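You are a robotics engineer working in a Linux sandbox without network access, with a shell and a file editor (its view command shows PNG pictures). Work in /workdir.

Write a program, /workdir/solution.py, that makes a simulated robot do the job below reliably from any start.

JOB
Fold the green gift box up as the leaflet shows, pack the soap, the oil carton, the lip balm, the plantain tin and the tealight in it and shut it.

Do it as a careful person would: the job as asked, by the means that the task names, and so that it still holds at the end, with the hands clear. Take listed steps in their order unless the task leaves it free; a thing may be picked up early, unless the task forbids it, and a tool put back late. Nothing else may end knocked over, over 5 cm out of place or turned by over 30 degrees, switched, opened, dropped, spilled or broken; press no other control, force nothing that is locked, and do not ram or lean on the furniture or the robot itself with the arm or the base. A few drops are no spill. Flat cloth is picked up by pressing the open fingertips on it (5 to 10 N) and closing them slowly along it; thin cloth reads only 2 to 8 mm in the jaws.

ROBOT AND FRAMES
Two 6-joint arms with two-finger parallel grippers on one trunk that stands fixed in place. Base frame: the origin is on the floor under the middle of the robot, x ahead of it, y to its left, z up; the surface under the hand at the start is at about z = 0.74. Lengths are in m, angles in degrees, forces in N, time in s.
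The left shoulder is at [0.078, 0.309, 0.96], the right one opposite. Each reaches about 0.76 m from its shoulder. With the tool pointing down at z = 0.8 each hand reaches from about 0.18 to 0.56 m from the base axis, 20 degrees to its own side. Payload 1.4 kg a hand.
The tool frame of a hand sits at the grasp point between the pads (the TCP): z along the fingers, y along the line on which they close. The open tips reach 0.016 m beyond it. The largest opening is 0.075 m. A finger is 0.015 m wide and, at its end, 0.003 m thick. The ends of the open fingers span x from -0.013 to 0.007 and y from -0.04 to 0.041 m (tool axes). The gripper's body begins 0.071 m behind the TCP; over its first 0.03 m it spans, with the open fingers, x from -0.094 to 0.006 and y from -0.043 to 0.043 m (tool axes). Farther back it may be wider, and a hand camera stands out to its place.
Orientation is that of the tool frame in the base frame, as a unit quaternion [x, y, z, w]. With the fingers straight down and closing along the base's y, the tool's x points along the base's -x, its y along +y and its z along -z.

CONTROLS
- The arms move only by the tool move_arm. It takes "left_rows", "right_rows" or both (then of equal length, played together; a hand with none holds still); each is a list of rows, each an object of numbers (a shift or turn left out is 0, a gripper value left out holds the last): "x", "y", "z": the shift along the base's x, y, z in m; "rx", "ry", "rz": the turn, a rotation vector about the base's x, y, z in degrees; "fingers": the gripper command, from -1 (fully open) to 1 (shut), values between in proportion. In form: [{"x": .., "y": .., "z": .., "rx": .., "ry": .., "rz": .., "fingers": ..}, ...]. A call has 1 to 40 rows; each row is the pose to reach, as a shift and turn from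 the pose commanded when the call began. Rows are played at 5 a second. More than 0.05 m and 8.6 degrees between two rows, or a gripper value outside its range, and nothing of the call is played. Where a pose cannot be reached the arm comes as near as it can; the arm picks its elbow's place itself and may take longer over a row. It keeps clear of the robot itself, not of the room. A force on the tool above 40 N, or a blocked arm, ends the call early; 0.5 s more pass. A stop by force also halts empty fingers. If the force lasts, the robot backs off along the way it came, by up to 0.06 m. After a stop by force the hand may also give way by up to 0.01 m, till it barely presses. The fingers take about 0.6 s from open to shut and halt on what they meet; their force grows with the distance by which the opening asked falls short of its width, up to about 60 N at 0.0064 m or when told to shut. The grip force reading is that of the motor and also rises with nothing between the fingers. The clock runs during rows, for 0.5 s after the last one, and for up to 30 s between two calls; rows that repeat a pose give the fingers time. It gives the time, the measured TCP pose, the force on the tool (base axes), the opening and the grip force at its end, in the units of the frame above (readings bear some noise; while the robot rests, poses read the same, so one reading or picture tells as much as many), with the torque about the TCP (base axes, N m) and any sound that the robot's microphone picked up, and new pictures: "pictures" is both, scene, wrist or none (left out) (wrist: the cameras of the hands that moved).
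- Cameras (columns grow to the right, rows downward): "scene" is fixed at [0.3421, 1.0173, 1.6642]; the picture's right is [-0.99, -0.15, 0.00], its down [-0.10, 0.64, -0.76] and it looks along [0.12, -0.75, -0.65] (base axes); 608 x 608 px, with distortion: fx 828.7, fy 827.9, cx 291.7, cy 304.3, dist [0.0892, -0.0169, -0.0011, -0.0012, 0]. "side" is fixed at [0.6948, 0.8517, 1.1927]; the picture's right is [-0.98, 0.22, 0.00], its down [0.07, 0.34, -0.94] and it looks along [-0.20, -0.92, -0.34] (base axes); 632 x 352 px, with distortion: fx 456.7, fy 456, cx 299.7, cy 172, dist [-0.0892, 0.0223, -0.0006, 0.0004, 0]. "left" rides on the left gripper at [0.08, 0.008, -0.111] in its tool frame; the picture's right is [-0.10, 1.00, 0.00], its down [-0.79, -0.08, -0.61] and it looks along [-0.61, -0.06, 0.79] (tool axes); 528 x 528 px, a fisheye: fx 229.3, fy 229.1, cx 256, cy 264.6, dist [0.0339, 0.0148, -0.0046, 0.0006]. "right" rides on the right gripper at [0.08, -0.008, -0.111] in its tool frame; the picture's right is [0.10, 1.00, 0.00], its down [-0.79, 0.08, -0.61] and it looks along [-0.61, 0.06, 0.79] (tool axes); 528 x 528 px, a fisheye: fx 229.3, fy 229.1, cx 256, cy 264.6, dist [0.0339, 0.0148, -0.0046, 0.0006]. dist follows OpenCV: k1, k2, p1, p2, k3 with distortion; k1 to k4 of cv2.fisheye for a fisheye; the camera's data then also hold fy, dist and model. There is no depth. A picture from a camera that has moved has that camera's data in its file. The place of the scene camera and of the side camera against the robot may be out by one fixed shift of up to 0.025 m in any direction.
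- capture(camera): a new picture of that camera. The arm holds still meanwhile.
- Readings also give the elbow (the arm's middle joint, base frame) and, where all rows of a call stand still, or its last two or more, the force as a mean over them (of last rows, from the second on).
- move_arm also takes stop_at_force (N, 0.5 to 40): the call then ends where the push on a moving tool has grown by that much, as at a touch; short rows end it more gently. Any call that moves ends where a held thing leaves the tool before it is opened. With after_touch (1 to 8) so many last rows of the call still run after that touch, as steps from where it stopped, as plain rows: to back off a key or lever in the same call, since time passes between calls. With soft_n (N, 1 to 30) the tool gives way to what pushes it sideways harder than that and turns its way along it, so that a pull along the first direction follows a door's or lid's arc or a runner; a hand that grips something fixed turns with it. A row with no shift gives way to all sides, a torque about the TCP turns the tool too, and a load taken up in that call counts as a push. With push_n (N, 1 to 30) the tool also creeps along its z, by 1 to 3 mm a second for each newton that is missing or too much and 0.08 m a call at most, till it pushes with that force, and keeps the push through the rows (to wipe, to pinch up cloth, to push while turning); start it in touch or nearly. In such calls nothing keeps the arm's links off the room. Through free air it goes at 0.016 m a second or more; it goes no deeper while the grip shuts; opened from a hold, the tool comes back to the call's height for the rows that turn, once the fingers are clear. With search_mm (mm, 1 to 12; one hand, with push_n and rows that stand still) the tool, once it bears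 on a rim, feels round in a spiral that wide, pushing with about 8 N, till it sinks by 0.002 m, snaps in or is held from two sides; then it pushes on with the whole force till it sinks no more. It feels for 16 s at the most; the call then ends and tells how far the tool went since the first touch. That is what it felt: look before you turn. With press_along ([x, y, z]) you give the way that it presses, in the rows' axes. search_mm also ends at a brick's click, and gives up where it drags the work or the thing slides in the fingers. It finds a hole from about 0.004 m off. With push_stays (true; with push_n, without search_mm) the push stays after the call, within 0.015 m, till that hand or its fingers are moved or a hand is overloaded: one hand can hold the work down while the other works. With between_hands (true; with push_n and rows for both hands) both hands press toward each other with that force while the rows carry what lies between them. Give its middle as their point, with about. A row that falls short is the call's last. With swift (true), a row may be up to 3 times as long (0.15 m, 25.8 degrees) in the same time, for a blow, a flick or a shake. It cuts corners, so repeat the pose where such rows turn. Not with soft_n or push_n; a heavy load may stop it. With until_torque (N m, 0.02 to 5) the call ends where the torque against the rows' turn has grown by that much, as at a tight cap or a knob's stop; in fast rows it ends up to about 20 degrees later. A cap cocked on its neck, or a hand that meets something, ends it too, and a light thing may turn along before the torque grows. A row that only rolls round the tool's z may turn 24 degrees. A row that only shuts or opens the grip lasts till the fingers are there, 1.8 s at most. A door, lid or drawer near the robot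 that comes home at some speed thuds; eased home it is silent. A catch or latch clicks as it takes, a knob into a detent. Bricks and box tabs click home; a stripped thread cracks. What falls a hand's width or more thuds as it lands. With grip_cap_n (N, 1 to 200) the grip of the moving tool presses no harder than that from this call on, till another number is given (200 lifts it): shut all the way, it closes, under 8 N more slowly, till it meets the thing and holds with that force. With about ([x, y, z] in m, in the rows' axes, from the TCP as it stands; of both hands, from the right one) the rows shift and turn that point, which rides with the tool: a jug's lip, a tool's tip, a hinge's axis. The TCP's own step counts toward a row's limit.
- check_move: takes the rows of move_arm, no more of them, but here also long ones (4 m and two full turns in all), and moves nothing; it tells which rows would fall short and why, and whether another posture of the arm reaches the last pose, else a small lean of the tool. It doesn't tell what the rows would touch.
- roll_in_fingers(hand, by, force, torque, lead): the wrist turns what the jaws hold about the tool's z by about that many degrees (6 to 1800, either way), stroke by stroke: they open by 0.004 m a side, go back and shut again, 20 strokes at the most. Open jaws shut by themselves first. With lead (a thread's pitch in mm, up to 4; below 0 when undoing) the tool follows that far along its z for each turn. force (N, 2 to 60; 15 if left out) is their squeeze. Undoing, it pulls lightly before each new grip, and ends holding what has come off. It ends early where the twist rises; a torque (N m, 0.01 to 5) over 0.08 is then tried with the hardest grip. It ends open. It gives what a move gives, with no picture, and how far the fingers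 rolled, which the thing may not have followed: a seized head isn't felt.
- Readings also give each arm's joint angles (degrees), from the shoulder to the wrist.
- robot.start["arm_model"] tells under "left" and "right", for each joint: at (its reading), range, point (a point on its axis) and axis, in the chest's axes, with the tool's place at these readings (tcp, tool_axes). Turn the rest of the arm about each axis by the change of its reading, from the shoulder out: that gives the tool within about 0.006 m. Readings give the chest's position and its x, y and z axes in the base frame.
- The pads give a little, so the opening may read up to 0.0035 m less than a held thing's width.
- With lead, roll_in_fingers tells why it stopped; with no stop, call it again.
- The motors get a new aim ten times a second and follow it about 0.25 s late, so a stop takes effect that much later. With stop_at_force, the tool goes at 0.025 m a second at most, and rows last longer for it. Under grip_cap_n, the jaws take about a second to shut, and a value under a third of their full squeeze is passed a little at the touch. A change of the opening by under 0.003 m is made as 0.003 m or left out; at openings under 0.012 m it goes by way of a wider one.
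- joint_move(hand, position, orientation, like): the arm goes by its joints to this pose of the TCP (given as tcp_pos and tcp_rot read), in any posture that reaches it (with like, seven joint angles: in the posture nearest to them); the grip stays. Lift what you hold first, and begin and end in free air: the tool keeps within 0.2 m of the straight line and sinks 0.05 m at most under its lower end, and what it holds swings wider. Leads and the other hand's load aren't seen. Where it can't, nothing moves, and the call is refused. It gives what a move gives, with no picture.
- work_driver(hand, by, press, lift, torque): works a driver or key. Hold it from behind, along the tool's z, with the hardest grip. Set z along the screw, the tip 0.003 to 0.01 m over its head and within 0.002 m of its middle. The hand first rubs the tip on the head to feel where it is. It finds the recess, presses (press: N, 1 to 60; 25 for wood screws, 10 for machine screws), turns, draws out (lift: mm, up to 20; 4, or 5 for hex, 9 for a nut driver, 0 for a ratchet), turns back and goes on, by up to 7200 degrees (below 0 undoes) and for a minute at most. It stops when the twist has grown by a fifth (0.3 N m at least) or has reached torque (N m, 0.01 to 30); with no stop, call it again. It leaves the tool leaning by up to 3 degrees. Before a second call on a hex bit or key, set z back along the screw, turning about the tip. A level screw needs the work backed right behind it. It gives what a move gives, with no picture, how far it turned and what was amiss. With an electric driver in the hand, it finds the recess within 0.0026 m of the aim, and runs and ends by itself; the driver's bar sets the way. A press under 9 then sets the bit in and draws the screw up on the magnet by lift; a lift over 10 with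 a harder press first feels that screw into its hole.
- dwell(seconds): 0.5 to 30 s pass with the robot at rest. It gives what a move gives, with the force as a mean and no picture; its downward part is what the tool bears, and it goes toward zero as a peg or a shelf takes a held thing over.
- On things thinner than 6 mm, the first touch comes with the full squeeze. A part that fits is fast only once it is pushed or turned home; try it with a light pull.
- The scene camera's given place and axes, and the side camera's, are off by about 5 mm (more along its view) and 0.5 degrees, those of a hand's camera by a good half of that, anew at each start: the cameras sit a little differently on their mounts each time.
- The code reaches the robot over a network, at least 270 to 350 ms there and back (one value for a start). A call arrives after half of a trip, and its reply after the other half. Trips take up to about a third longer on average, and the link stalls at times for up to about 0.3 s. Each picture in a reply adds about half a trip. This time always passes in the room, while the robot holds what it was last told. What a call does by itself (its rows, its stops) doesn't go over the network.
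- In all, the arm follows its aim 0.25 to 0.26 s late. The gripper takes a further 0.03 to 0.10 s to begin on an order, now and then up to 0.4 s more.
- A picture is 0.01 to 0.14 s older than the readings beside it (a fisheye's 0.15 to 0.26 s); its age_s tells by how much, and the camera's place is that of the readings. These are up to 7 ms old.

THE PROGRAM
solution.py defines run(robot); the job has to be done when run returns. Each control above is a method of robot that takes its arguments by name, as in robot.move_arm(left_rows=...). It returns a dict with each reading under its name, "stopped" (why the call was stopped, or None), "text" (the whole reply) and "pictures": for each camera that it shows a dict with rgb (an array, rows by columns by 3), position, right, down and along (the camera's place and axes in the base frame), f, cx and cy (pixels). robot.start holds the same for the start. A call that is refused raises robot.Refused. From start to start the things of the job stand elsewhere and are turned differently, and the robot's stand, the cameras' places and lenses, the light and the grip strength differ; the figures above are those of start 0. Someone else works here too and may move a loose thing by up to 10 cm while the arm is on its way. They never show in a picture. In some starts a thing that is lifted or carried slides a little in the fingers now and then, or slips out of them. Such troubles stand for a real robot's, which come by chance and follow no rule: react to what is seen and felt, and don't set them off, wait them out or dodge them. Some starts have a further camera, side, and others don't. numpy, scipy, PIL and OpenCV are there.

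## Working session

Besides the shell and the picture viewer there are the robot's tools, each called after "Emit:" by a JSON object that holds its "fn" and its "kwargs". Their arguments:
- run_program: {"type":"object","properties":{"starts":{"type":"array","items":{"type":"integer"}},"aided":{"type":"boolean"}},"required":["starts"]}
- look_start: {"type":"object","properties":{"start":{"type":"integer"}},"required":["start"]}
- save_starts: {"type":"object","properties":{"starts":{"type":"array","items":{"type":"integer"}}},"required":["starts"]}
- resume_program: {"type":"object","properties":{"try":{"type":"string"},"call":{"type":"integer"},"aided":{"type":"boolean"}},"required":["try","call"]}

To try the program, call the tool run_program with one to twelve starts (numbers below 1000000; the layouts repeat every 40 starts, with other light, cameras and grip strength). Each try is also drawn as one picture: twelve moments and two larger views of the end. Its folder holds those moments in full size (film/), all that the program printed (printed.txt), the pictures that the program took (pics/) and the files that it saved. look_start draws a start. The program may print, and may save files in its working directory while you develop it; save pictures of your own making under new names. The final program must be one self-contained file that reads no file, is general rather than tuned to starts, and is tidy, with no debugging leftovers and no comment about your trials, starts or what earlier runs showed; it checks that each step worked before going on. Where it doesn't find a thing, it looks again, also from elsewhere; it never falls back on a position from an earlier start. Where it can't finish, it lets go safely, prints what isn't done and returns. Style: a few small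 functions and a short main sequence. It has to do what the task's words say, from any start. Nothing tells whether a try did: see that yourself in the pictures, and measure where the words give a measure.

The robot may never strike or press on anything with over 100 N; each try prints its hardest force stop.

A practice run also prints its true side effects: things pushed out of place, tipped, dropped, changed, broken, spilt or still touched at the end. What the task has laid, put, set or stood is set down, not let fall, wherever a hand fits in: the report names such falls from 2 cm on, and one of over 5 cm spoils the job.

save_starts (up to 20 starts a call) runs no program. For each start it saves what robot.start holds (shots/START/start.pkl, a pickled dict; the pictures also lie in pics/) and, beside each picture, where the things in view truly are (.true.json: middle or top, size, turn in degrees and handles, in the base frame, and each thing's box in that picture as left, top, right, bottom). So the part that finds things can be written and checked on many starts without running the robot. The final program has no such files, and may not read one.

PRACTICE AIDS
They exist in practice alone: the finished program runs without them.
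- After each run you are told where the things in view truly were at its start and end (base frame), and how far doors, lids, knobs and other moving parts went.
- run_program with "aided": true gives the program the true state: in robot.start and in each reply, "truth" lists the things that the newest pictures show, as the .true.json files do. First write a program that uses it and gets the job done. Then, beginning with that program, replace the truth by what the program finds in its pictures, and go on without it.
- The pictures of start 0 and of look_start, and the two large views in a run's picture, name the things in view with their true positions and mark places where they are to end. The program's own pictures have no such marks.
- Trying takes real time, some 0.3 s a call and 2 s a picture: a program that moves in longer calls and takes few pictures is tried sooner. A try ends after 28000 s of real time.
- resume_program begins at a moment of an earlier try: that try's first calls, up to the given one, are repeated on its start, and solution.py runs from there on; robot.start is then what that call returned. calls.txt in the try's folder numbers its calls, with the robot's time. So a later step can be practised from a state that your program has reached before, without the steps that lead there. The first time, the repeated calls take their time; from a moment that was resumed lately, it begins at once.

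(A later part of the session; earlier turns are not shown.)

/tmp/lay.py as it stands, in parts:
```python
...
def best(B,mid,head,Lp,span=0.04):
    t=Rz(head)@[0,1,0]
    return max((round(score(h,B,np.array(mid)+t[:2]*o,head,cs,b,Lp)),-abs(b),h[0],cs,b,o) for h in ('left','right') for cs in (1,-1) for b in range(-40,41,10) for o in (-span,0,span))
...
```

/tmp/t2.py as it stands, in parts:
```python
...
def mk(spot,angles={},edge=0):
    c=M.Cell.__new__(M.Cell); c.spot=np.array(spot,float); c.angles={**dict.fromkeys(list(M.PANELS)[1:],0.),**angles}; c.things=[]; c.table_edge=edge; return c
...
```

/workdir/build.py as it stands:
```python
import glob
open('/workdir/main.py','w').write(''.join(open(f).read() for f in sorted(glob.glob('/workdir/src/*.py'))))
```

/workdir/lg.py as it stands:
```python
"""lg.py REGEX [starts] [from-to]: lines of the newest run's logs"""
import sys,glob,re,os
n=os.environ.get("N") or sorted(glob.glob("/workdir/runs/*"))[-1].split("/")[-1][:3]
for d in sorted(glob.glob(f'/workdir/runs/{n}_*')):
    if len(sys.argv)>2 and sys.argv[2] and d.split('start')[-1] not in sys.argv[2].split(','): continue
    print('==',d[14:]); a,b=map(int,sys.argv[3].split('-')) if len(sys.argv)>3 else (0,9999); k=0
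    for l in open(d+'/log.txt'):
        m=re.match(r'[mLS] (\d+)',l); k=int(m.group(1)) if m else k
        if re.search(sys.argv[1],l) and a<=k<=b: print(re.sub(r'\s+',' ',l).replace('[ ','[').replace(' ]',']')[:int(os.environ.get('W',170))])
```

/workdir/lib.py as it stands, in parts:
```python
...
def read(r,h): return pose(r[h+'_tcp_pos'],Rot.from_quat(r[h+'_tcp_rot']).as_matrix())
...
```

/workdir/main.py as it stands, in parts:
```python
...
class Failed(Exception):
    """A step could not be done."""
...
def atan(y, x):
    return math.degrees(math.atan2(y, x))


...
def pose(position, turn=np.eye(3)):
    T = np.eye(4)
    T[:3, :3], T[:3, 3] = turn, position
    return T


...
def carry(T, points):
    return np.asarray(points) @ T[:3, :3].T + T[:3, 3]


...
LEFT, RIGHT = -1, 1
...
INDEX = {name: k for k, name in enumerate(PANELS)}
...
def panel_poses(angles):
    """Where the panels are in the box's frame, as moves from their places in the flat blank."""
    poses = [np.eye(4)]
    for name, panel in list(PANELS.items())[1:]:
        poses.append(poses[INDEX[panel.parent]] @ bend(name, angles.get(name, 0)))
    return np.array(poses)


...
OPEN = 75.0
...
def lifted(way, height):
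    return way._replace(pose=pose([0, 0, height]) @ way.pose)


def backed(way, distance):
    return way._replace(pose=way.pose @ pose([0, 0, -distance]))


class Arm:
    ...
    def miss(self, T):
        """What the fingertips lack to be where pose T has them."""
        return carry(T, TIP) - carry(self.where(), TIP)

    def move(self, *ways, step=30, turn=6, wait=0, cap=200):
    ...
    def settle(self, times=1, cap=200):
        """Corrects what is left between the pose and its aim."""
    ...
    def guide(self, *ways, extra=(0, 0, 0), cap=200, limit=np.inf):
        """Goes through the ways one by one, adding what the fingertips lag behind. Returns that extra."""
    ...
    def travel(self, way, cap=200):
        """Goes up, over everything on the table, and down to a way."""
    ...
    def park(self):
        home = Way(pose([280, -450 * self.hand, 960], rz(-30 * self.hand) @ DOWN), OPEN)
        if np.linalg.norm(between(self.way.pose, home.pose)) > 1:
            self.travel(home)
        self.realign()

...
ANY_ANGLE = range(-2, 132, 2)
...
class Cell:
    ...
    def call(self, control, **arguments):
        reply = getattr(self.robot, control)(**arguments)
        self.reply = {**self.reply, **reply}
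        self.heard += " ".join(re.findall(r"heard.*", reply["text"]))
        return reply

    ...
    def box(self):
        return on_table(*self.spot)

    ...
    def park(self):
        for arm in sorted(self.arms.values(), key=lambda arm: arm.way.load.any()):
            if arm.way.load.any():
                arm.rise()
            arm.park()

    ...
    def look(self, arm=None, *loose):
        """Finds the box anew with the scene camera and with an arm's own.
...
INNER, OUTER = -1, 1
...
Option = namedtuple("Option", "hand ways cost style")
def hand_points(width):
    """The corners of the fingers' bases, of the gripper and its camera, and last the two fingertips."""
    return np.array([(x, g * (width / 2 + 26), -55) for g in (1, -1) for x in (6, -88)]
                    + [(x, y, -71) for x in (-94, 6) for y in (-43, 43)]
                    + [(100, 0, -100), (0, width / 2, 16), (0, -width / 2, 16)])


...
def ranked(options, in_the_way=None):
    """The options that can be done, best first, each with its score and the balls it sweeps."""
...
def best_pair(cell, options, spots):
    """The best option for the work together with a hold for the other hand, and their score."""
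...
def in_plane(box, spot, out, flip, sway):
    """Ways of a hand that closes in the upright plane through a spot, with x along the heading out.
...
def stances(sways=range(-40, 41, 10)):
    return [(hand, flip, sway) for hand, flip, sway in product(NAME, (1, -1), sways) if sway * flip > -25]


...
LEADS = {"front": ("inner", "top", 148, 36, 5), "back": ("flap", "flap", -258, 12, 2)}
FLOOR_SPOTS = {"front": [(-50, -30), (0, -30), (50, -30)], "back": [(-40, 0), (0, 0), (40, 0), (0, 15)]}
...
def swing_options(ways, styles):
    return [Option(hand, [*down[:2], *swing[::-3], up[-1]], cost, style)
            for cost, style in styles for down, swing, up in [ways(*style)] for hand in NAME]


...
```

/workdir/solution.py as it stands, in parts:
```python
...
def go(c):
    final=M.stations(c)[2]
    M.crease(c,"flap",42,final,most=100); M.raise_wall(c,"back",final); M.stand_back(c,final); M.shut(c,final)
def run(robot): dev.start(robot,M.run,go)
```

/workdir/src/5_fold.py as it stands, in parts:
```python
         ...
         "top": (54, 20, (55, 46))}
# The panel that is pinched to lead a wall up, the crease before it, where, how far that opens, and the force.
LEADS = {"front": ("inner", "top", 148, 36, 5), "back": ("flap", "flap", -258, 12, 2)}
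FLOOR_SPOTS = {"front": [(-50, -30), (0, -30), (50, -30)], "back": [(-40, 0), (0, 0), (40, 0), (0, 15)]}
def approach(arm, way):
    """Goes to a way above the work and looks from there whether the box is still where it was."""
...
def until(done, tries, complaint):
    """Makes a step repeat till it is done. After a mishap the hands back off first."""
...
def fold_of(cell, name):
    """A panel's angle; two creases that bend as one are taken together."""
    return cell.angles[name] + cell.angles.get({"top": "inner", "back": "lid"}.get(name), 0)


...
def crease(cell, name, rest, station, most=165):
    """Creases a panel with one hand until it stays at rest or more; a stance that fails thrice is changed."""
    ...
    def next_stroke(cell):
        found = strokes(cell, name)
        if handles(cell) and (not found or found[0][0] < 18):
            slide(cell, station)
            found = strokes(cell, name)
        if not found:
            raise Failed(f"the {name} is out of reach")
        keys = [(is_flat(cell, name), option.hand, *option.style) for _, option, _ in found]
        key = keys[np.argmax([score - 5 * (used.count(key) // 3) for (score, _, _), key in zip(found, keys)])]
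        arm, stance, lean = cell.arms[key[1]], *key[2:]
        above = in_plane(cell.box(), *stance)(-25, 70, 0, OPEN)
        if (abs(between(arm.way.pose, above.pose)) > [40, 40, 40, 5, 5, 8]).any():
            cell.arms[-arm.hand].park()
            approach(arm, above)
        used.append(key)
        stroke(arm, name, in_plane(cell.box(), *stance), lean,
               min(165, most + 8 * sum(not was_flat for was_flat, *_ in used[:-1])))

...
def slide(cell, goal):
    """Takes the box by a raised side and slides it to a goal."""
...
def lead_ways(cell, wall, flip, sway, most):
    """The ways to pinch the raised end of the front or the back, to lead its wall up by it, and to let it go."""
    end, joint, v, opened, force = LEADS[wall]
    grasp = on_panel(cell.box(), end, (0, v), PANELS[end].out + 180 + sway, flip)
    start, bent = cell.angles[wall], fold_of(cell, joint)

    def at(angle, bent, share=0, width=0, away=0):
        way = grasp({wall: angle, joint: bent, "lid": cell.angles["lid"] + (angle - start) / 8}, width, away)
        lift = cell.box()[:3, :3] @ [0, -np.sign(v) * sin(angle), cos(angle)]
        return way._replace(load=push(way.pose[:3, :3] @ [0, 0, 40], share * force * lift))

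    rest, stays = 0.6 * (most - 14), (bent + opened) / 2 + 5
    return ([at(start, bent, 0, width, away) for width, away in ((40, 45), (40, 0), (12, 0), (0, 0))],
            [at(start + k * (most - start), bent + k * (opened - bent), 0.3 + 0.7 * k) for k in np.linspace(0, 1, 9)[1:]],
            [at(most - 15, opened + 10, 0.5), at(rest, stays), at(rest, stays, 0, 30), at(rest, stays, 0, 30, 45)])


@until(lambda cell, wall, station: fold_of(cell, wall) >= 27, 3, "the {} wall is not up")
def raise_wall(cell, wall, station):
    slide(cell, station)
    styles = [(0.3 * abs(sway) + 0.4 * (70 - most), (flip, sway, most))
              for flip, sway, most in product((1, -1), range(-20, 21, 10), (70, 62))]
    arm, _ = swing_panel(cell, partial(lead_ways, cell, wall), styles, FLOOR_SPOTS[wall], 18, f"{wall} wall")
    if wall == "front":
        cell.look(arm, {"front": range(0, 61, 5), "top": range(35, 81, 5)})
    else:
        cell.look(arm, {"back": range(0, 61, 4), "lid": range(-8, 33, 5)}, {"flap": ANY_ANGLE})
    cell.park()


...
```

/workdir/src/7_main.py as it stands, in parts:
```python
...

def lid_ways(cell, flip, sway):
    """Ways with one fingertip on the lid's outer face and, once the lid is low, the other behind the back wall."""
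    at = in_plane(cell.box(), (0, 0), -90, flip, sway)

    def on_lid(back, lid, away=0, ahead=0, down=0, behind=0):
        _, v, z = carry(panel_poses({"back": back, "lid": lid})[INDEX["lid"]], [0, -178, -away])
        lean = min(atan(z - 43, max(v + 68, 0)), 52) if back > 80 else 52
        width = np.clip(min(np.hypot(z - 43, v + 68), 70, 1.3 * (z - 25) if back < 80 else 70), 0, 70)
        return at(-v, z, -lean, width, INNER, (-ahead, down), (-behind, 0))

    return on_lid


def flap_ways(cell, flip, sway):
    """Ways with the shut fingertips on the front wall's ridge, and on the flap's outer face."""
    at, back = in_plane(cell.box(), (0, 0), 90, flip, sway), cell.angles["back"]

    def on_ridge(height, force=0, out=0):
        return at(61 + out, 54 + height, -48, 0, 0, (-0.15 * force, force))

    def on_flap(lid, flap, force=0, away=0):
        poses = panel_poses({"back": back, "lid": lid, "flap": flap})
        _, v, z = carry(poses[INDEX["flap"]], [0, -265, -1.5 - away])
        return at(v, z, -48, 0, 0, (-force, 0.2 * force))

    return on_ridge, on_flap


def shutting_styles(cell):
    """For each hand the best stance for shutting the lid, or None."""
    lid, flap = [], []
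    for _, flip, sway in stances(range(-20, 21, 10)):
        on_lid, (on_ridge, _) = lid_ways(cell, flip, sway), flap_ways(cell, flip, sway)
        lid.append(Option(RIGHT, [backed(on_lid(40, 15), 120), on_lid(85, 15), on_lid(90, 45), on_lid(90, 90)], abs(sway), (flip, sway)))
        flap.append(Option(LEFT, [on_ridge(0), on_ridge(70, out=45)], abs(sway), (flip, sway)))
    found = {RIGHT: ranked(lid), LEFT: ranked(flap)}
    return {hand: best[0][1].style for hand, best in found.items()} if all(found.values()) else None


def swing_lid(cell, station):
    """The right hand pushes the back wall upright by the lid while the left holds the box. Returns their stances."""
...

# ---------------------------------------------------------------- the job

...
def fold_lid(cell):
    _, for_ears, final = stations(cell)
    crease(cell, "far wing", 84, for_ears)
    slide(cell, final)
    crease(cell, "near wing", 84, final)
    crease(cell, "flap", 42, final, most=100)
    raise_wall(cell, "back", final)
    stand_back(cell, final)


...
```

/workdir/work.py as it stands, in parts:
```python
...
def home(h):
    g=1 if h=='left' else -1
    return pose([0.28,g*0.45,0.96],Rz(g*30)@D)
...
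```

View /workdir/runs/082_start34/film.png

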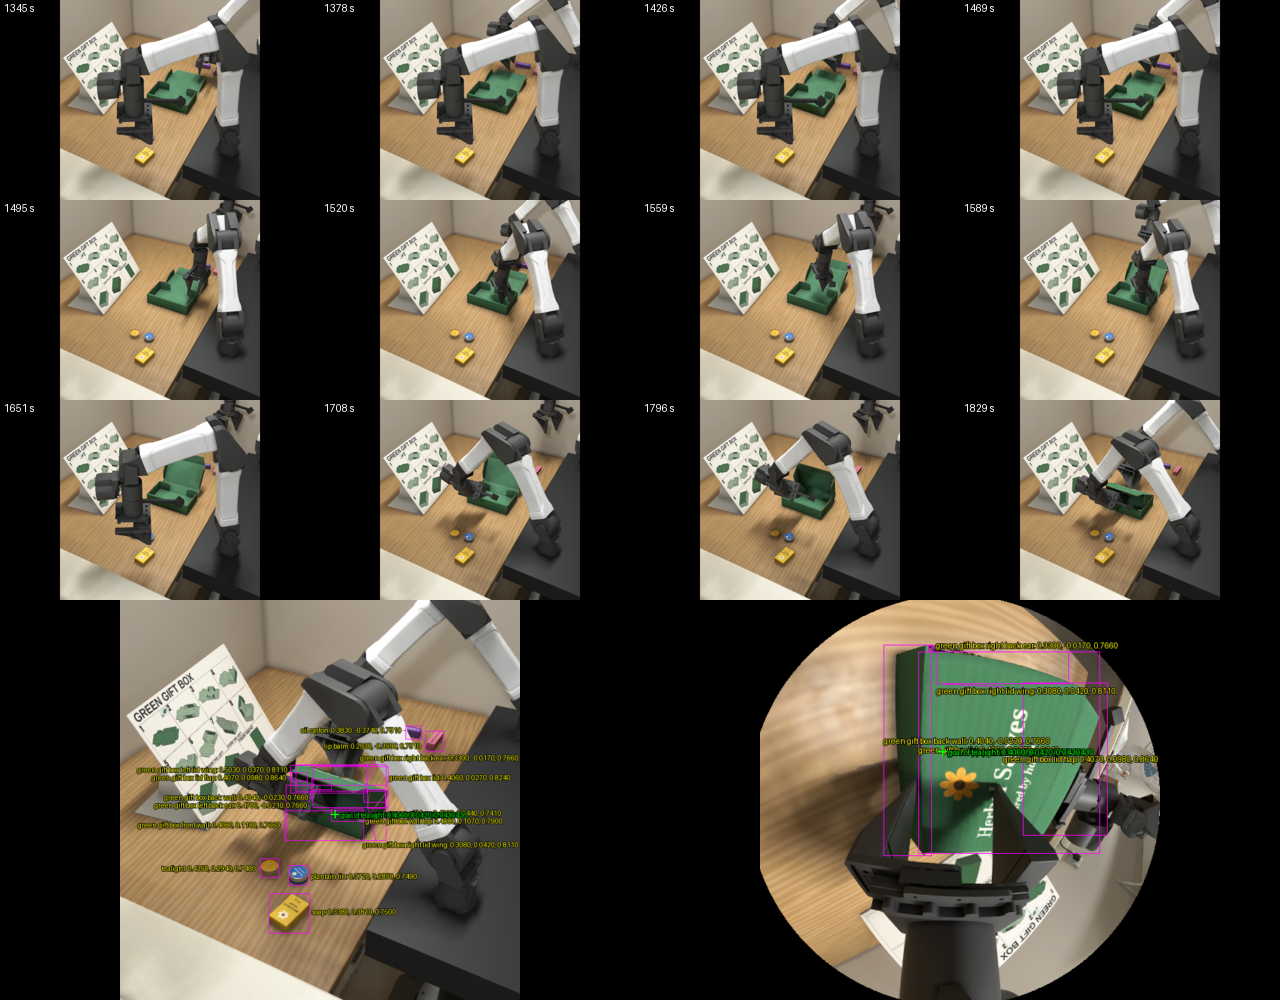

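```bash
cd /workdir; cat /tmp/t2.py; cat src/4_plan.py; sed -n 1,135p src/3_arms.py
```

```text
import sys; sys.path.insert(0,'/workdir')
import main as M, numpy as np
np.set_printoptions(precision=1,suppress=True,linewidth=220)
def mk(spot,angles={},edge=0):
    c=M.Cell.__new__(M.Cell); c.spot=np.array(spot,float); c.angles={**dict.fromkeys(list(M.PANELS)[1:],0.),**angles}; c.things=[]; c.table_edge=edge; return c
def top(c,name,lean=45):
    f=M.strokes(c,name); return '%3.0f%s%+03d:%d'%(f[0][0],'lr'[f[0][1].hand>0],f[0][1].style[0][3],f[0][1].style[1]) if f else '   -   '
import json
LAY=[]
for s in range(40):
    T={}
    for c in ('scene','left','right','side'):
        try:
            for t in json.load(open(f'/workdir/shots/{s}/pics/000_{c}.true.json'))['things']: T[t['name']]=t
        except FileNotFoundError: pass
    LAY.append(T)
SPOT=[(T['green gift box']['centre'][0]*1e3,T['green gift box']['centre'][1]*1e3,T['green gift box']['yaw']%360-180) for T in LAY]
# ---------------------------------------------------------------- choosing postures

# The arm as balls: link, middle, radius.
BALLS = [(1, (0, 0, 130), 45), (2, (30, 0, 40), 50), (2, (110, 0, 60), 40), (2, (180, 0, 60), 40),
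         (3, (0, 0, 0), 65), (3, (0, 0, -37), 65), (4, (0, 0, 0), 65), (5, (-44, 0, -110), 35),
         (5, (-70, 25, -70), 25), (5, (-70, -25, -70), 25), (5, (-15, 25, -70), 25), (5, (-15, -25, -70), 25),
         (5, (30, 0, -120), 15), (5, (80, 0, -115), 25)]
FINGER_BALLS = (-3, 8, 6), (-12, -18, 12), (-12, -45, 16), (-60, -45, 16)
TRUNK = 145
INNER, OUTER = -1, 1

# A way to do a step: the hand, the poses it passes, a penalty, and the values that define it.
Option = namedtuple("Option", "hand ways cost style")


def hand_points(width):
    """The corners of the fingers' bases, of the gripper and its camera, and last the two fingertips."""
    return np.array([(x, g * (width / 2 + 26), -55) for g in (1, -1) for x in (6, -88)]
                    + [(x, y, -71) for x in (-94, 6) for y in (-43, 43)]
                    + [(100, 0, -100), (0, width / 2, 16), (0, -width / 2, 16)])


def gap(A, B):
    return (np.linalg.norm(A[:, None, :3] - B[:, :3], axis=2) - A[:, 3:] - B[:, 3]).min()


def room(hand, ways):
    """The least margin of the ways to the joints' ends, the table and the trunk, and the balls they sweep."""
    margin, swept = np.inf, []
    for way in ways:
        q, reserve = joints_for(hand, way.pose)
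        if reserve < 0:
            return reserve, None
        frames = links(hand, q)
        fingers = [(5, (x, g * (way.width / 2 + r), z), r) for g in (1, -1) for x, z, r in FINGER_BALLS]
        balls = np.array([(*carry(frames[k], p), r) for k, p, r in BALLS + fingers])
        high = balls[4:][balls[4:, 2] > TABLE + 90]
        margin = min(margin, 2 * reserve, (high[:, 0] - high[:, 3]).min(initial=np.inf) - TRUNK,
                     carry(way.pose, hand_points(way.width)[:-2])[:, 2].min() - TABLE - 5)
        swept.append(balls)
    return margin, np.vstack(swept)


def obstacles(cell, without=()):
    """The raised panels' edges and the things on the table, as balls."""
    edges = cell.edges([name for name in without if name in PANELS])[::2]
    balls = [(*p, -13) for p in edges[edges[:, 2] > TABLE + 8]]
    balls += [(*p, -4) for thing in cell.things if thing.name not in without for p in thing.rim()]
    return np.array(balls + [(0, 0, 0, 0)])


def ranked(options, in_the_way=None):
    """The options that can be done, best first, each with its score and the balls it sweeps."""
    found = []
    for option in options:
        margin, balls = room(option.hand, option.ways)
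        if margin > 0 and in_the_way is not None:
            margin = min(margin, gap(balls, in_the_way))
        if margin > 0:
            found.append((min(margin, 28) - option.cost, option, balls))
    return sorted(found, key=lambda entry: -entry[0])


def pointing(point, R, force=0):
    """The way with the shut fingertips on a point, pressing down."""
    return Way(pose(point - R @ TIP, R), 0, push(R @ TIP, [0, 0, -force]))


def holds(cell, hand, spots):
    """Options for pinning the blank down with the shut fingers."""
    for spot, tilt, turn, roll in product(spots, (0, 15, 30, 42), (-35, 0, 35), (-60, 0, 60)):
        point = carry(cell.box(), [*spot, CARD])
        x, y, _ = point - shoulder(hand)
        R = rz(atan(y, x) + turn) @ ry(-tilt) @ rz(roll) @ DOWN
        cost = 0.05 * abs(tilt - 15) + 0.02 * (abs(roll) + abs(turn)) + 0.2 * max(0, 300 - np.hypot(x, y))
        if point[0] > cell.table_edge + 20:
            yield Option(hand, [pointing(point, R)], cost, (spot, R))


def best_pair(cell, options, spots):
    """The best option for the work together with a hold for the other hand, and their score."""
    best, in_the_way, found = (-np.inf, None, None), obstacles(cell), {}
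    for score, work, balls in ranked(options):
        if score <= best[0]:
            break
        if work.hand not in found:
            found[work.hand] = ranked(holds(cell, -work.hand, spots), in_the_way)
        for hold_score, hold, hold_balls in found[work.hand]:
            if min(score - hold.cost, hold_score - work.cost) > best[0]:
                apart = gap(balls, hold_balls) - 22
                total = min(score - hold.cost, hold_score - work.cost, apart - work.cost - hold.cost)
                if apart > 0 and total > best[0]:
                    best = total, work, hold
    return best


def in_plane(box, spot, out, flip, sway):
    """Ways of a hand that closes in the upright plane through a spot, with x along the heading out.

    Each puts one fingertip at (x, z) with the tool leaning inward; inner and outer are the
    forces (outward, downward) that the two fingertips put on the work.
    """
    plane = box @ pose([*spot, 0], rz(out))

    def at(x, z, lean, width, tip=INNER, inner=(0, 0), outer=(0, 0), ask=None):
        R = plane[:3, :3] @ ry(-lean) @ rx(sway) @ rz(90 * flip) @ DOWN
        levers = {g: R @ (TIP - [0, flip * g * width / 2, 0]) for g in (INNER, 0, OUTER)}
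        load = sum(push(levers[g], plane[:3, :3] @ [f[0], 0, -f[1]]) for g, f in ((INNER, inner), (OUTER, outer)))
        return Way(pose(carry(plane, [x, 0, z]) - levers[tip], R), width if ask is None else ask, load)

    return at


def on_panel(box, name, point, along, flip):
    """Ways with the fingertips on both faces of a panel at a point, pointing along a heading in it."""
    def at(angles, width, back=0):
        R = rz(along) @ np.array([[0, 0, 1], [-flip, 0, 0], [0, -flip, 0]])
        grasp = pose([*point, CARD / 2] - R @ (TIP + [0, 0, back]), R)
        return Way(box @ panel_poses(angles)[INDEX[name]] @ grasp, width)

    return at


def stances(sways=range(-40, 41, 10)):
    return [(hand, flip, sway) for hand, flip, sway in product(NAME, (1, -1), sways) if sway * flip > -25]


# ---------------------------------------------------------------- moving

OPEN = 75.0
FRICTION = np.array([0.45, 1.3, 0.9, 0.65, 0.55, 0.7])  # how far each joint trails its aim
STIFFNESS = np.radians([80, 80, 80, 30, 10, 10]) * 1000  # N mm a degree

# A true pose of the tool, the opening to ask for, and the force and moment to put on the work.
Way = namedtuple("Way", "pose width load", defaults=[np.zeros(6)])


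def push(lever, force):
    return np.r_[force, np.cross(lever, force)]


def lifted(way, height):
    return way._replace(pose=pose([0, 0, height]) @ way.pose)


def backed(way, distance):
    return way._replace(pose=way.pose @ pose([0, 0, -distance]))


class Arm:
    """One arm, moved so as to make up for its soft joints and its false readings."""

    def __init__(self, cell, hand):
        self.cell, self.hand, self.name = cell, hand, NAME[hand]
        self.sent = self.reading()
        self.way = Way(self.sent, OPEN)
        self.error, self.shift, self.lead, self.adrift = np.zeros(6), np.eye(4), np.zeros(6), False
        picture = Picture(cell.reply["pictures"][self.name])
        self.mount = camera_mount(picture, np.linalg.inv(self.sent) @ picture.pose, self.width())

    def reading(self):
        position, turn = (self.cell.reply[f"{self.name}_tcp_{what}"] for what in ("pos", "rot"))
        return pose(1000 * np.array(position), Rotation.from_quat(turn).as_matrix())

    def width(self):
        return 1000 * self.cell.reply[self.name + "_width"]

    def joints(self):
        return joints_for(self.hand, self.reading())[0]

    def where(self):
        return self.shift @ tool_at(self.hand, self.joints() + self.error)

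    def joints_at(self, T):
        """What the joints read when the tool is truly at T."""
        return joints_for(self.hand, np.linalg.inv(self.shift) @ T)[0] - self.error

    def miss(self, T):
        """What the fingertips lack to be where pose T has them."""
        return carry(T, TIP) - carry(self.where(), TIP)

    def move(self, *ways, step=30, turn=6, wait=0, cap=200):
        rows, before = [], self.joints_at(self.way.pose)
        for way in ways:
            last = self.way
            least = 1 + max(np.linalg.norm((way.load - last.load)[:3]) / 4, abs(way.width - last.width) / 30)
            poses = line(last.pose, way.pose, step, turn, least)
            for k, T in enumerate(poses, 1):
                share, q = k / len(poses), self.joints_at(T)
                self.lead, before = np.clip(self.lead + 6 * (q - before), -FRICTION, FRICTION), q
                give = torques(self.hand, q, last.load + share * (way.load - last.load)) / STIFFNESS
                aim = np.clip(q + give + self.lead, LOWEST + 4, HIGHEST - 4)
                rows.append((tool_at(self.hand, aim), last.width + share * (way.width - last.width)))
            self.way = way
        self.play(rows + rows[-1:] * wait, cap)

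    def settle(self, times=1, cap=200):
        """Corrects what is left between the pose and its aim."""
        for _ in range(times):
            if np.linalg.norm(self.miss(self.way.pose)) > 1.2:
                q = self.joints()
                short = self.joints_at(self.way.pose) - q
                ahead = joints_for(self.hand, self.sent)[0] - q
                further = short + np.sign(short) * np.maximum(0.9 * FRICTION, ahead * np.sign(short))
                ahead = np.where(abs(short) > 0.08, further, ahead)
                self.lead = np.clip(ahead - short, -FRICTION, FRICTION)
                aim = np.clip(q + ahead, LOWEST + 4, HIGHEST - 4)
                self.play([(tool_at(self.hand, aim), self.way.width)] * 2, cap)

    def guide(self, *ways, extra=(0, 0, 0), cap=200, limit=np.inf):
        """Goes through the ways one by one, adding what the fingertips lag behind. Returns that extra."""
        for way in ways:
            self.move(way._replace(pose=pose(extra) @ way.pose), step=10, wait=1, cap=cap)
            if np.linalg.norm(self.miss(way.pose)) > limit:
                raise Blocked("the hand is held up")
            extra = extra + 0.5 * self.miss(way.pose)
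            extra *= min(1, 20 / np.linalg.norm(extra))
        return extra

    def play(self, aims, cap=200):
        """Sends aims as rows. A stop because card slid out of the fingers does not end them."""
        while aims:
            starts = [self.sent] + [T for T, _ in aims]
            aims = [(T, width) for start, (end, width) in zip(starts, aims) for T in line(start, end, 48, 8.3)]
            rows = [dict(zip(("x", "y", "z", "rx", "ry", "rz"),
                             (between(self.sent, T) / [1000, 1000, 1000, 1, 1, 1]).tolist()),
                         fingers=float(np.clip(1 - 2 * width / OPEN, -1, 1))) for T, width in aims[:40]]
            reply = self.cell.call("move_arm", **{self.name + "_rows": rows}, grip_cap_n=cap, pictures="none")
            self.sent, done = aims[len(rows) - 1][0], len(rows)
            short = [float(m) for m in re.findall(r"short by ([\d.]+) m", reply["text"])]
            self.adrift |= bool(short)
            if reply["stopped"] or max(short, default=0) > 0.025:
                row = re.search(r"row (\d+)", reply["stopped"] or "")
                self.after_stop()
                if "held thing" not in (reply["stopped"] or ""):
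                    self.way, self.lead = Way(self.where(), self.width()), np.zeros(6)
                    raise Blocked(reply["stopped"] or "out of reach")
                done = max(0, min(int(row.group(1)) if row else done, done) - 2)
                aims[done:done + 1] = [(T, aims[done][1]) for T in line(self.sent, aims[done][0], 48, 8, 4)]
            aims = aims[done:]

    def after_stop(self):
        """A stop leaves both arms aiming where they stand, so one that was pressing presses anew."""
        other = self.cell.arms[-self.hand]
        pressing = other.sent
        for arm in (self, other):
            arm.sent, arm.adrift = arm.reading(), True
        if other.way.load.any():
            other.play([(T, other.way.width) for T in line(other.sent, pressing, 15, 4)])

    def realign(self):
        """In free air after a stop, tells the robot the aim outright."""
        if self.adrift:
            try:
                self.cell.call("joint_move", hand=self.name, position=(self.sent[:3, 3] / 1000).tolist(),
                               orientation=Rotation.from_matrix(self.sent[:3, :3]).as_quat().tolist())
                self.adrift = False
            except self.cell.robot.Refused:
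                pass

    def travel(self, way, cap=200):
        """Goes up, over everything on the table, and down to a way."""
```

```bash
cd /workdir; cat > /tmp/q5.py <<'E'
exec(open('/tmp/t2.py').read())
from functools import partial
from itertools import product
A={'near side':89,'far side':89,'near front ear':89,'far front ear':89,'near back ear':80,'far back ear':80,'front':90,'top':88,'inner':92,'near wing':84,'far wing':88,'flap':66}
for opened in (54,62):
  M.LEADS['back']=("flap","flap",-258,opened,2)
  for x in (400,440,468):
    c=mk((x,0,0),A,edge=x-108); out=''
    for most in (70,62,55,48):
        styles=[(0.3*abs(s),(f,s,most)) for f,s in product((1,-1),range(-20,21,10))]
        s,w,h=M.best_pair(c,M.swing_options(partial(M.lead_ways,c,'back'),styles),M.FLOOR_SPOTS['back'])
        out+=' | %d: '%most+('%.0f h%d %s %s'%(s,w.hand,w.style[:2],h.style[0]) if w else '-')
    print(opened,x,out)
E
time python3 /tmp/q5.py; grep -n "wing" src/1_base.py
```

```text
54 400  | 70: - | 62: 11 h1 (-1, -20) (0, 0) | 55: 17 h1 (-1, -20) (-40, 0) | 48: 24 h1 (-1, -10) (-40, 0)
54 440  | 70: - | 62: 7 h1 (-1, -20) (40, 0) | 55: 18 h1 (-1, -20) (40, 0) | 48: 24 h1 (-1, -10) (-40, 0)
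54 468  | 70: - | 62: 1 h1 (-1, -20) (0, 0) | 55: 19 h1 (-1, -20) (40, 0) | 48: 23 h1 (-1, -10) (-40, 0)
62 400  | 70: - | 62: -4 h1 (-1, -20) (-40, 0) | 55: 14 h1 (-1, -20) (40, 0) | 48: 24 h1 (-1, -10) (-40, 0)
62 440  | 70: - | 62: - | 55: 13 h1 (-1, -20) (0, 0) | 48: 19 h1 (-1, -10) (-40, 0)
62 468  | 70: - | 62: - | 55: 14 h1 (-1, -20) (0, 0) | 48: 19 h1 (-1, -20) (40, 0)
126:    pitch, swing = atan(M[0, 2], M[2, 2]), atan(-M[1, 2], np.hypot(M[0, 2], M[2, 2]))
131:    q = np.array([hand * heading, lift, elbow, pitch + 180 - lift - elbow, 90 - hand * swing,
179:            ("wing", "lid", (97, -190), 90 - 90 * g,
real	0m6.576s
user	0m6.309s
sys	0m0.270s
```

```bash
cd /workdir; N=081 W=130 python3 lg.py '^[mK]' 34 635-680 | grep -v "settle"; N=082 W=130 python3 lg.py '^K'; N=074 W=130 python3 lg.py '^K.*wing'; sed -n 135,257p src/3_arms.py
```

```text
== 081_start34
K flap r lean45 sway0 4->7 true 8 
m 636 t1404 move<prise r (-5 -258 11) e(5 2 1) w54 g0 
m 638 t1408 move<prise r (-6 -253 -3) e(6 7 5) w54 g0 
m 639 t1414 move<prise r (-6 -251 -3) e(6 5 5) w47 g6 
m 640 t1417 move<prise r (-8 -243 14) e(8 6 7) w36 g12 box(401 10 1) flap=56 
m 641 t1420 move<stroke r (-3 -263 25) e(3 7 1) w75 g0 box(400 12 1) flap=25 
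m 642 t1421 move<stroke r (4 -256 57) e(-4 5 1) w75 g0 
K flap r lean45 sway0 7->23 true 25 
m 646 t1427 move<set_anchor r (-32 -243 11) e(2 1 0) w75 g0 
m 648 t1430 move<set_anchor r (-36 -244 -1) e(6 2 4) w74 g0 
m 649 t1433 move<squash r (-37 -228 15) e(7 7 1) w44 g3 box(401 20 0) flap=67 
m 651 t1437 move<stroke r (-32 -247 24) e(2 5 1) w75 g0 box(401 25 0) flap=36 
m 652 t1438 move<stroke r (-27 -255 57) e(-3 4 1) w75 g0 
K flap r lean45 sway0 23->35 true 36 
m 656 t1444 move<set_anchor r (-31 -242 10) e(1 -0 1) w75 g0 
m 658 t1447 move<set_anchor r (-34 -245 -1) e(4 2 4) w75 g0 
m 659 t1450 move<squash r (-36 -229 12) e(6 10 0) w42 g3 box(402 38 -1) flap=59 
m 661 t1454 move<stroke r (-32 -247 24) e(2 5 0) w75 g0 box(401 43 -1) flap=36 
m 662 t1456 move<stroke r (-27 -255 57) e(-3 4 1) w75 g0 
K flap r lean45 sway0 35->34 true 36 
m 666 t1461 move<travel r (-5 -253 70) e(5 1 -0) w75 g0 
m 670 t1466 move<set_anchor r (-4 -242 10) e(4 -0 1) w75 g0 
m 672 t1470 move<set_anchor r (-4 -245 0) e(4 3 3) w75 g0 
m 673 t1472 move<squash r (-4 -223 14) e(4 6 -3) w42 g2 flap=97 
m 675 t1476 move<stroke r (-2 -248 24) e(2 6 0) w75 g0 flap=56 
m 676 t1477 move<stroke r (4 -255 57) e(-4 4 -0) w75 g0 
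K flap r lean45 sway10 34->56 true 56 
== 082_start34
K flap r lean45 sway0 0->8 true 8 
K flap r lean45 sway0 8->22 true 23 
K flap r lean45 sway0 22->35 true 36 
K flap r lean45 sway0 35->36 true 37 
K flap r lean45 sway10 36->53 true 52 
== 074_start24
== 074_start34
K far wing r lean45 sway0 -0->4 
K far wing r lean45 sway0 4->12 
K far wing r lean45 sway0 11->25 
K far wing r lean45 sway0 25->52 
K far wing r lean45 sway0 52->93 
K near wing r lean45 sway0 0->18 
K near wing r lean36 sway0 18->32 
K near wing r lean36 sway0 32->41 
K near wing r lean36 sway0 41->80 
K near wing r lean36 sway0 80->84 
        """Goes up, over everything on the table, and down to a way."""
        def over(T):
            low = carry(T, hand_points(max(way.width, self.way.width)))[:, 2].min()
            return pose([0, 0, max(0, clear - low)]) @ T

        clear = max(self.cell.edges()[:, 2].max(), TABLE + 50) + 25
        first, last = (joints_for(self.hand, over(T))[0] for T in (self.way.pose, way.pose))
        path = [over(tool_at(self.hand, q)) for q in np.linspace(first, last, int(abs(last - first).max() / 5) + 2)]
        self.move(Way(path[0], self.way.width), *[Way(T, way.width) for T in path[1:]], way, step=45, turn=8, cap=cap)

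    def park(self):
        home = Way(pose([280, -450 * self.hand, 960], rz(-30 * self.hand) @ DOWN), OPEN)
        if np.linalg.norm(between(self.way.pose, home.pose)) > 1:
            self.travel(home)
        self.realign()

    def rise(self):
        """Takes the weight off and leaves upward."""
        free = Way(self.way.pose, self.way.width)
        self.move(*[lifted(free, z) for z in (0, 5, 12, 25, 60)])


# ---------------------------------------------------------------- the robot and what it knows

ANY_ANGLE = range(-2, 132, 2)
JOINT_ERROR = [0.7, 0.8, 1.3, 2.3, 2.3, 2.5]


class Cell:
    """The robot with its beliefs: the box's place and angles, the scene camera's and the joints' errors."""

    def __init__(self, robot):
        self.robot, self.reply, self.heard = robot, robot.start, ""
        self.arms = {hand: Arm(self, hand) for hand in NAME}
        self.angles = dict.fromkeys(list(PANELS)[1:], 0.0)
        self.spot = np.array([420.0, 0, 0])
        self.errors = np.zeros(18)
        self.errors_cov = np.diag(np.r_[[12] * 3, [0.4] * 3, JOINT_ERROR, JOINT_ERROR] ** 2)
        self.things, self.table_edge = [], 0

    def call(self, control, **arguments):
        reply = getattr(self.robot, control)(**arguments)
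        self.reply = {**self.reply, **reply}
        self.heard += " ".join(re.findall(r"heard.*", reply["text"]))
        return reply

    def capture(self, camera):
        return Picture(self.call("capture", camera=camera)["pictures"][camera])

    def box(self):
        return on_table(*self.spot)

    def edges(self, without=()):
        """Points on the panels' edges, in the base frame."""
        pick = ~np.isin(EDGE_PANEL, with_children(without))
        return place(self.box() @ panel_poses(self.angles), EDGE_PANEL[pick], EDGE[pick])

    def park(self):
        for arm in sorted(self.arms.values(), key=lambda arm: arm.way.load.any()):
            if arm.way.load.any():
                arm.rise()
            arm.park()

    def back_off(self):
        """Lets go with both hands, clears the work and looks."""
        for arm in sorted(self.arms.values(), key=lambda arm: arm.way.load.any()):
            for _ in range(3):
                with suppress(Blocked):
                    arm.move(arm.way._replace(width=min(OPEN, arm.width() + 15) * (not arm.way.load.any())))
                    arm.rise()
                    break
            arm.realign()
        self.park()
        self.look()

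    def look(self, arm=None, *loose):
        """Finds the box anew with the scene camera and with an arm's own.

        Each of loose names panels that may have turned, with the angles to try for them.
        Returns the pictures, each with its camera's true pose.
        """
        if arm:
            arm.realign()
            self.call("dwell", seconds=0.5)
        pictures = [self.capture("scene")] + ([self.capture(arm.name)] if arm else [])
        joints = arm.joints() if arm else None
        own = slice(12, 18) if arm and arm.hand == RIGHT else slice(6, 12)

        def cameras(x):
            found = [pictures[0].pose @ nudge(x[:6])]
            if arm:
                found.append(base_shift(arm.hand, x[own]) @ tool_at(arm.hand, joints + x[own] + x[18:24]) @ arm.mount)
            return found

        def views(x):
            return np.linalg.inv(cameras(x)) @ on_table(*x[24:27])

        def fit(start, free, panels, reaches):
            angles = np.array(list(self.angles.values()))
            lying = panel_poses(self.angles)[1:, 2, 2] > cos(2)
            cov = np.diag(np.r_[np.zeros(18), [0.6] * 6, 15, 15, 5, np.where(lying, 0.3, 2.5)] ** 2)
            cov[:18, :18] = self.errors_cov
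            return fit_edges(pictures, lambda x: views(x)[:, None] @ panel_poses(dict(zip(self.angles, x[27:]))),
                             np.r_[self.errors, np.zeros(6), start[24:27], angles], cov,
                             np.r_[start[:27], angles], free, panels, reaches)

        moving = with_children([name for group in loose for name in group])
        still = [k for k in INDEX.values() if k not in moving]
        greenest = best_place(pictures[0], pictures[0].pose @ nudge(self.errors[:6]), self.angles, still, self.spot)
        x = max((fit(np.r_[self.errors, np.zeros(6), spot], np.r_[:6, 24:27], still, np.c_[[12, 12, 8, 5, 3, 2]])
                 for spot in (self.spot, greenest)), key=lambda result: result[2])[0]
        x = fit(x, np.r_[:6, own, 18:27], still, [(2, reach) for reach in (25, 18, 12, 7, 4, 3)])[0]
        for group in loose:
            choices = [dict(zip(group, angles)) for angles in product(*group.values())]
            self.angles.update(best_angles(pictures, views(x), self.angles, choices))
        x, cov, self.support = fit(x, np.r_[:6, own, 18:len(x)], list(INDEX.values()), ((3, 5), (2, 3), (2, 2)))
        self.errors, self.errors_cov, self.spot = x[:18], cov[:18, :18], x[24:27]
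        self.angles = dict(zip(self.angles, x[27:]))
        if arm:
            arm.error, arm.shift = x[own] + x[18:24], base_shift(arm.hand, x[own])
        return list(zip(pictures, cameras(x)))
```

```bash
cd /workdir; python3 - <<'E'
import re
p='src/7_main.py'; s=open(p).read()
a=s.index('def lid_ways'); b=s.index('# ---------------------------------------------------------------- the job')
s=s[:a]+'''def lid_ways(cell, flip, sway):
    """Ways with one fingertip on the lid's outer face and, once the lid is low, the other behind the back wall."""
    at = in_plane(cell.box(), (0, 0), -90, flip, sway)

    def on_lid(back, lid, ahead=0, down=0, behind=0, away=0):
        out = np.interp(back, [0, 15, 30, 60], [105, 85, 70, 52])
        _, v, z = carry(panel_poses({"back": back, "lid": lid})[INDEX["lid"]], [0, -115.7 - out, -away])
        lean = min(atan(z - 34, max(v + 68, 0)), 52) if back > 80 else 52
        width = min(np.hypot(z - 34, v + 68), 70) if back > 80 else np.clip(1.3 * (z - 32), 0, 66)
        return at(-v, z, -lean, width, INNER, (-ahead, down), (-behind, 0))

    return on_lid


def flap_ways(cell, flip, sway):
    """Ways with the shut fingertips on the front wall's ridge, and on the flap's outer face."""
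    at = in_plane(cell.box(), (0, 0), 90, flip, sway)

    def on_ridge(height, force=0, out=0):
        return at(61 + out, 54 + height, -48, 0, 0, (-0.15 * force, force))

    def on_flap(lid, flap, force=0, away=0):
        poses = panel_poses({"back": 89, "lid": lid, "flap": flap})
        _, v, z = carry(poses[INDEX["flap"]], [0, -265, -1.5 - away])
        return at(v, z, -48, 0, 0, (-force, 1.8 * (force > 0) + force * (z - 49) / (v + 66)))

    return on_ridge, on_flap


def shutting_styles(cell):
    """For each hand the best stance for shutting the lid, or None."""
    lid, flap = [], []
    for _, flip, sway in stances(range(-20, 21, 10)):
        on_lid, (on_ridge, _) = lid_ways(cell, flip, sway), flap_ways(cell, flip, sway)
        ways = [backed(on_lid(0, 7), 70), on_lid(0, 7), on_lid(85, 15), on_lid(90, 45), on_lid(90, 90)]
        lid.append(Option(RIGHT, ways, abs(sway), (flip, sway)))
        flap.append(Option(LEFT, [on_ridge(0), on_ridge(70, out=45)], abs(sway), (flip, sway)))
    found = {RIGHT: ranked(lid), LEFT: ranked(flap)}
    return {hand: best[0][1].style for hand, best in found.items()} if all(found.values()) else None


def swing_lid(cell, station):
    """The right hand pushes the back wall upright by the lid while the left holds the box. Returns their stances."""
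    left, right = cell.arms[LEFT], cell.arms[RIGHT]
    cell.park()
    if not shutting_styles(cell):
        slide(cell, station)
    styles = shutting_styles(cell)
    if not styles:
        raise Failed("the lid is out of reach")
    approach(left, flap_ways(cell, *styles[LEFT])[0](40, out=25))
    on_lid, (on_ridge, _) = lid_ways(cell, *styles[RIGHT]), flap_ways(cell, *styles[LEFT])
    left.move(on_ridge(12), step=10)
    left.settle()
    left.move(*[on_ridge(height, force) for height, force in ((4, 0), (0, 0), (0, 4), (0, 14))])
    behind = on_lid(0, 7)._replace(pose=pose(-45 * cell.box()[:3, 1]) @ on_lid(0, 7).pose)
    right.travel(behind)
    right.move(on_lid(0, 7), on_lid(15, 15, 1, -1), step=15)
    right.guide(*[on_lid(*state) for state in ((30, 18, 2, -1), (45, 20, 2), (60, 22, 3), (75, 24, 4), (90, 28, 4))], limit=16)
    cell.angles.update(back=90, lid=max(cell.angles["lid"], 28))
    return styles


@until(lambda cell, station: fold_of(cell, "back") >= 52, 3, "the back wall is not up")
def stand_back(cell, station):
    """Creases the back wall by holding it upright for a while."""
    styles, right = swing_lid(cell, station), cell.arms[RIGHT]
    on_lid = lid_ways(cell, *styles[RIGHT])
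    cell.call("dwell", seconds=6)
    right.move(on_lid(75, 20), on_lid(55, 18), on_lid(45, 15, away=30), backed(on_lid(45, 15, away=30), 90), step=20)
    cell.park()
    cell.look(None, {"back": range(20, 71, 4), "lid": range(0, 41, 4)})


def lower_lid(cell, on_lid, on_ridge):
    """Brings the lid down till the wings are in, takes the left hand off the ridge and looks at the flap."""
    left, right = cell.arms[LEFT], cell.arms[RIGHT]
    right.guide(on_lid(90, 38, 3, 1), on_lid(90, 46, 2, 3, 2), limit=16)
    right.move(on_lid(90, 48, 0, 3, 1), step=8, wait=1)
    left.move(on_ridge(0), on_ridge(6, out=8), on_ridge(25, out=60), on_ridge(70, out=55), step=15)
    right.guide(on_lid(90, 55, 0, 3.5, 1), on_lid(90, 59, 0, 4, 1))
    cell.angles["lid"] = 59
    cell.look(left, {"lid": range(44, 75, 3), "flap": range(30, 90, 5)})


def tuck_flap(cell, on_lid, on_flap):
    """The left hand bends the flap in behind the front wall while the right pushes against it."""
    left, right = cell.arms[LEFT], cell.arms[RIGHT]
    lid, flap, forward = cell.angles["lid"], cell.angles["flap"], cell.box()[:3, 1]
    stop, extra, start = right.miss(right.way.pose) @ forward, np.zeros(3), right.way
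    left.move(on_flap(lid, flap, away=12), step=12)
    left.settle()
    for low, bent in ((lid, flap), (lid + 2, flap + 8), (64, 78), (65, 88), (66, 97), (67, 105), (68, 110), (72.5, 110), (77, 108)):
        low, bent = max(low, lid), max(bent, flap)
        force = min(0.25 * (bent - flap), 12)
        right.move(start._replace(load=on_lid(90, 59, 0, 2, 1 + 0.8 * force).load))
        way, given = on_flap(low, bent, force), right.miss(right.way.pose) @ forward - stop
        extra = left.guide(way._replace(pose=pose(-given * forward) @ way.pose), extra=extra)
    right.move(on_lid(90, 78, 0, 6, 0.8 * force), step=8)
    left.move(on_flap(77, 100, 4), step=8)
    right.move(on_lid(90, 84, 0, 10, 2), step=8)
    left.move(on_flap(75, 100, away=25), lifted(on_flap(75, 100, away=45), 50), step=10)


@until(lambda cell, station: cell.angles["back"] + cell.angles["lid"] > 174, 4, "the lid is not shut")
def shut(cell, station):
    """Swings the lid over, tucks its flap in and presses it home."""
    styles, right = swing_lid(cell, station), cell.arms[RIGHT]
    on_lid = lid_ways(cell, *styles[RIGHT])
    lower_lid(cell, on_lid, flap_ways(cell, *styles[LEFT])[0])
    tuck_flap(cell, on_lid, flap_ways(cell, *styles[LEFT])[1])
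    right.move(on_lid(90, 87, 0, 14), on_lid(90, 90, 0, 18), step=5, wait=2)
    cell.call("dwell", seconds=10)
    right.move(*[way._replace(width=OPEN) for way in (on_lid(90, 90), on_lid(90, 90, away=15), on_lid(90, 90, away=90))], step=12)
    right.park()
    cell.look(cell.arms[LEFT], {"back": range(55, 91, 7), "lid": range(45, 91, 5)}, {"flap": range(40, 95, 6)})
    cell.park()


'''+s[b:]
s=s.replace('crease(cell, "flap", 42, final, most=100)','crease(cell, "flap", 55, final, most=125)')
open(p,'w').write(s)
p='src/5_fold.py'; s=open(p).read()
s=s.replace('''where, how far that opens, and the force.
LEADS = {"front": ("inner", "top", 148, 36, 5), "back": ("flap", "flap", -258, 12, 2)}''','''where, what that opens to, the force,
# how far to swing, and how far the wall has to stay up.
Lead = namedtuple("Lead", "end joint v opened force swings stays")
LEADS = {"front": Lead("inner", "top", 148, 36, 5, (70, 62), 27), "back": Lead("flap", "flap", -258, 52, 2, (58, 52), 13)}''')
s=s.replace('end, joint, v, opened, force = LEADS[wall]','end, joint, v, opened, force, *_ = LEADS[wall]')
s=s.replace('fold_of(cell, wall) >= 27, 3','fold_of(cell, wall) >= LEADS[wall].stays, 3')
s=s.replace('''0.4 * (70 - most), (flip, sway, most))
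              for flip, sway, most in product((1, -1), range(-20, 21, 10), (70, 62))]''','''0.4 * (70 - most), (flip, sway, most))
              for flip, sway, most in product((1, -1), range(-20, 21, 10), LEADS[wall].swings)]''')
s=s.replace('''{"back": range(0, 61, 4), "lid": range(-8, 33, 5)}, {"flap": ANY_ANGLE}''','''{"back": range(0, 41, 3), "lid": range(0, 25, 4)}, {"flap": range(30, 90, 3)}''')
s=s.replace("min(165, most + 8 * sum(","min(165, most + 4 * sum(")
open(p,'w').write(s)
E
sed -i 's/M.crease(c,"flap",42,final,most=100)/M.crease(c,"flap",55,final,most=125)/' solution.py; python3 build.py
cat > /tmp/q6.py <<'E'
exec(open('/tmp/t2.py').read())
for x in (400,440,468):
  for y in (-30,0,40):
    c=mk((x,y,0),{}); print(x,y,M.shutting_styles(c))
c=mk((400,0,0)); f=M.lid_ways(c,1,0)
for st in ((0,7),(15,15),(30,18),(45,20),(60,22),(75,24),(90,28),(90,38),(90,48),(90,59),(90,78),(90,90)):
    w=f(*st); T=np.linalg.inv(c.box())@w.pose; print(st,M.carry(T,M.hand_points(w.width)[-2:]).ravel(),round(w.width))
E
python3 /tmp/q6.py
```

```text
400 -30 {1: (1, 0), -1: (-1, 0)}
400 0 {1: (1, 0), -1: (-1, 0)}
400 40 {1: (1, 0), -1: (-1, 0)}
440 -30 {1: (1, 0), -1: (-1, 0)}
440 0 {1: (1, 0), -1: (-1, 0)}
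440 40 {1: (1, 0), -1: (-1, 0)}
468 -30 {1: (1, 0), -1: (-1, 0)}
468 0 {1: (1, 0), -1: (-1, 0)}
468 40 {1: (1, 0), -1: (-1, 0)}
(0, 7) [  -2.  -220.1   12.8   -2.  -220.1   12.8] 0
(15, 15) [  -2.  -188.3   55.4   -2.  -207.1   31.4] 30
(30, 18) [  -2.  -157.    77.1   -2.  -193.1   30.9] 59
(45, 20) [  -2.  -128.3   90.9   -2.  -169.    38.9] 66
(60, 22) [  -2.   -99.7   95.3   -2.  -140.4   43.3] 66
(75, 24) [  -2.   -72.5  100.5   -2.  -113.1   48.5] 66
(90, 28) [ -2.  -43.3  97.2  -2.  -85.1  43.7] 68
(90, 38) [ -2.  -35.6  92.4  -2.  -76.7  39.8] 67
(90, 48) [ -2.  -28.8  86.4  -2.  -69.1  34.8] 65
(90, 59) [ -2.  -22.6  78.6  -2.  -68.   34. ] 64
(90, 78) [ -2.  -15.9  62.8  -2.  -68.   34. ] 59
(90, 90) [ -2.  -14.5  52.   -2.  -68.   34. ] 56
```

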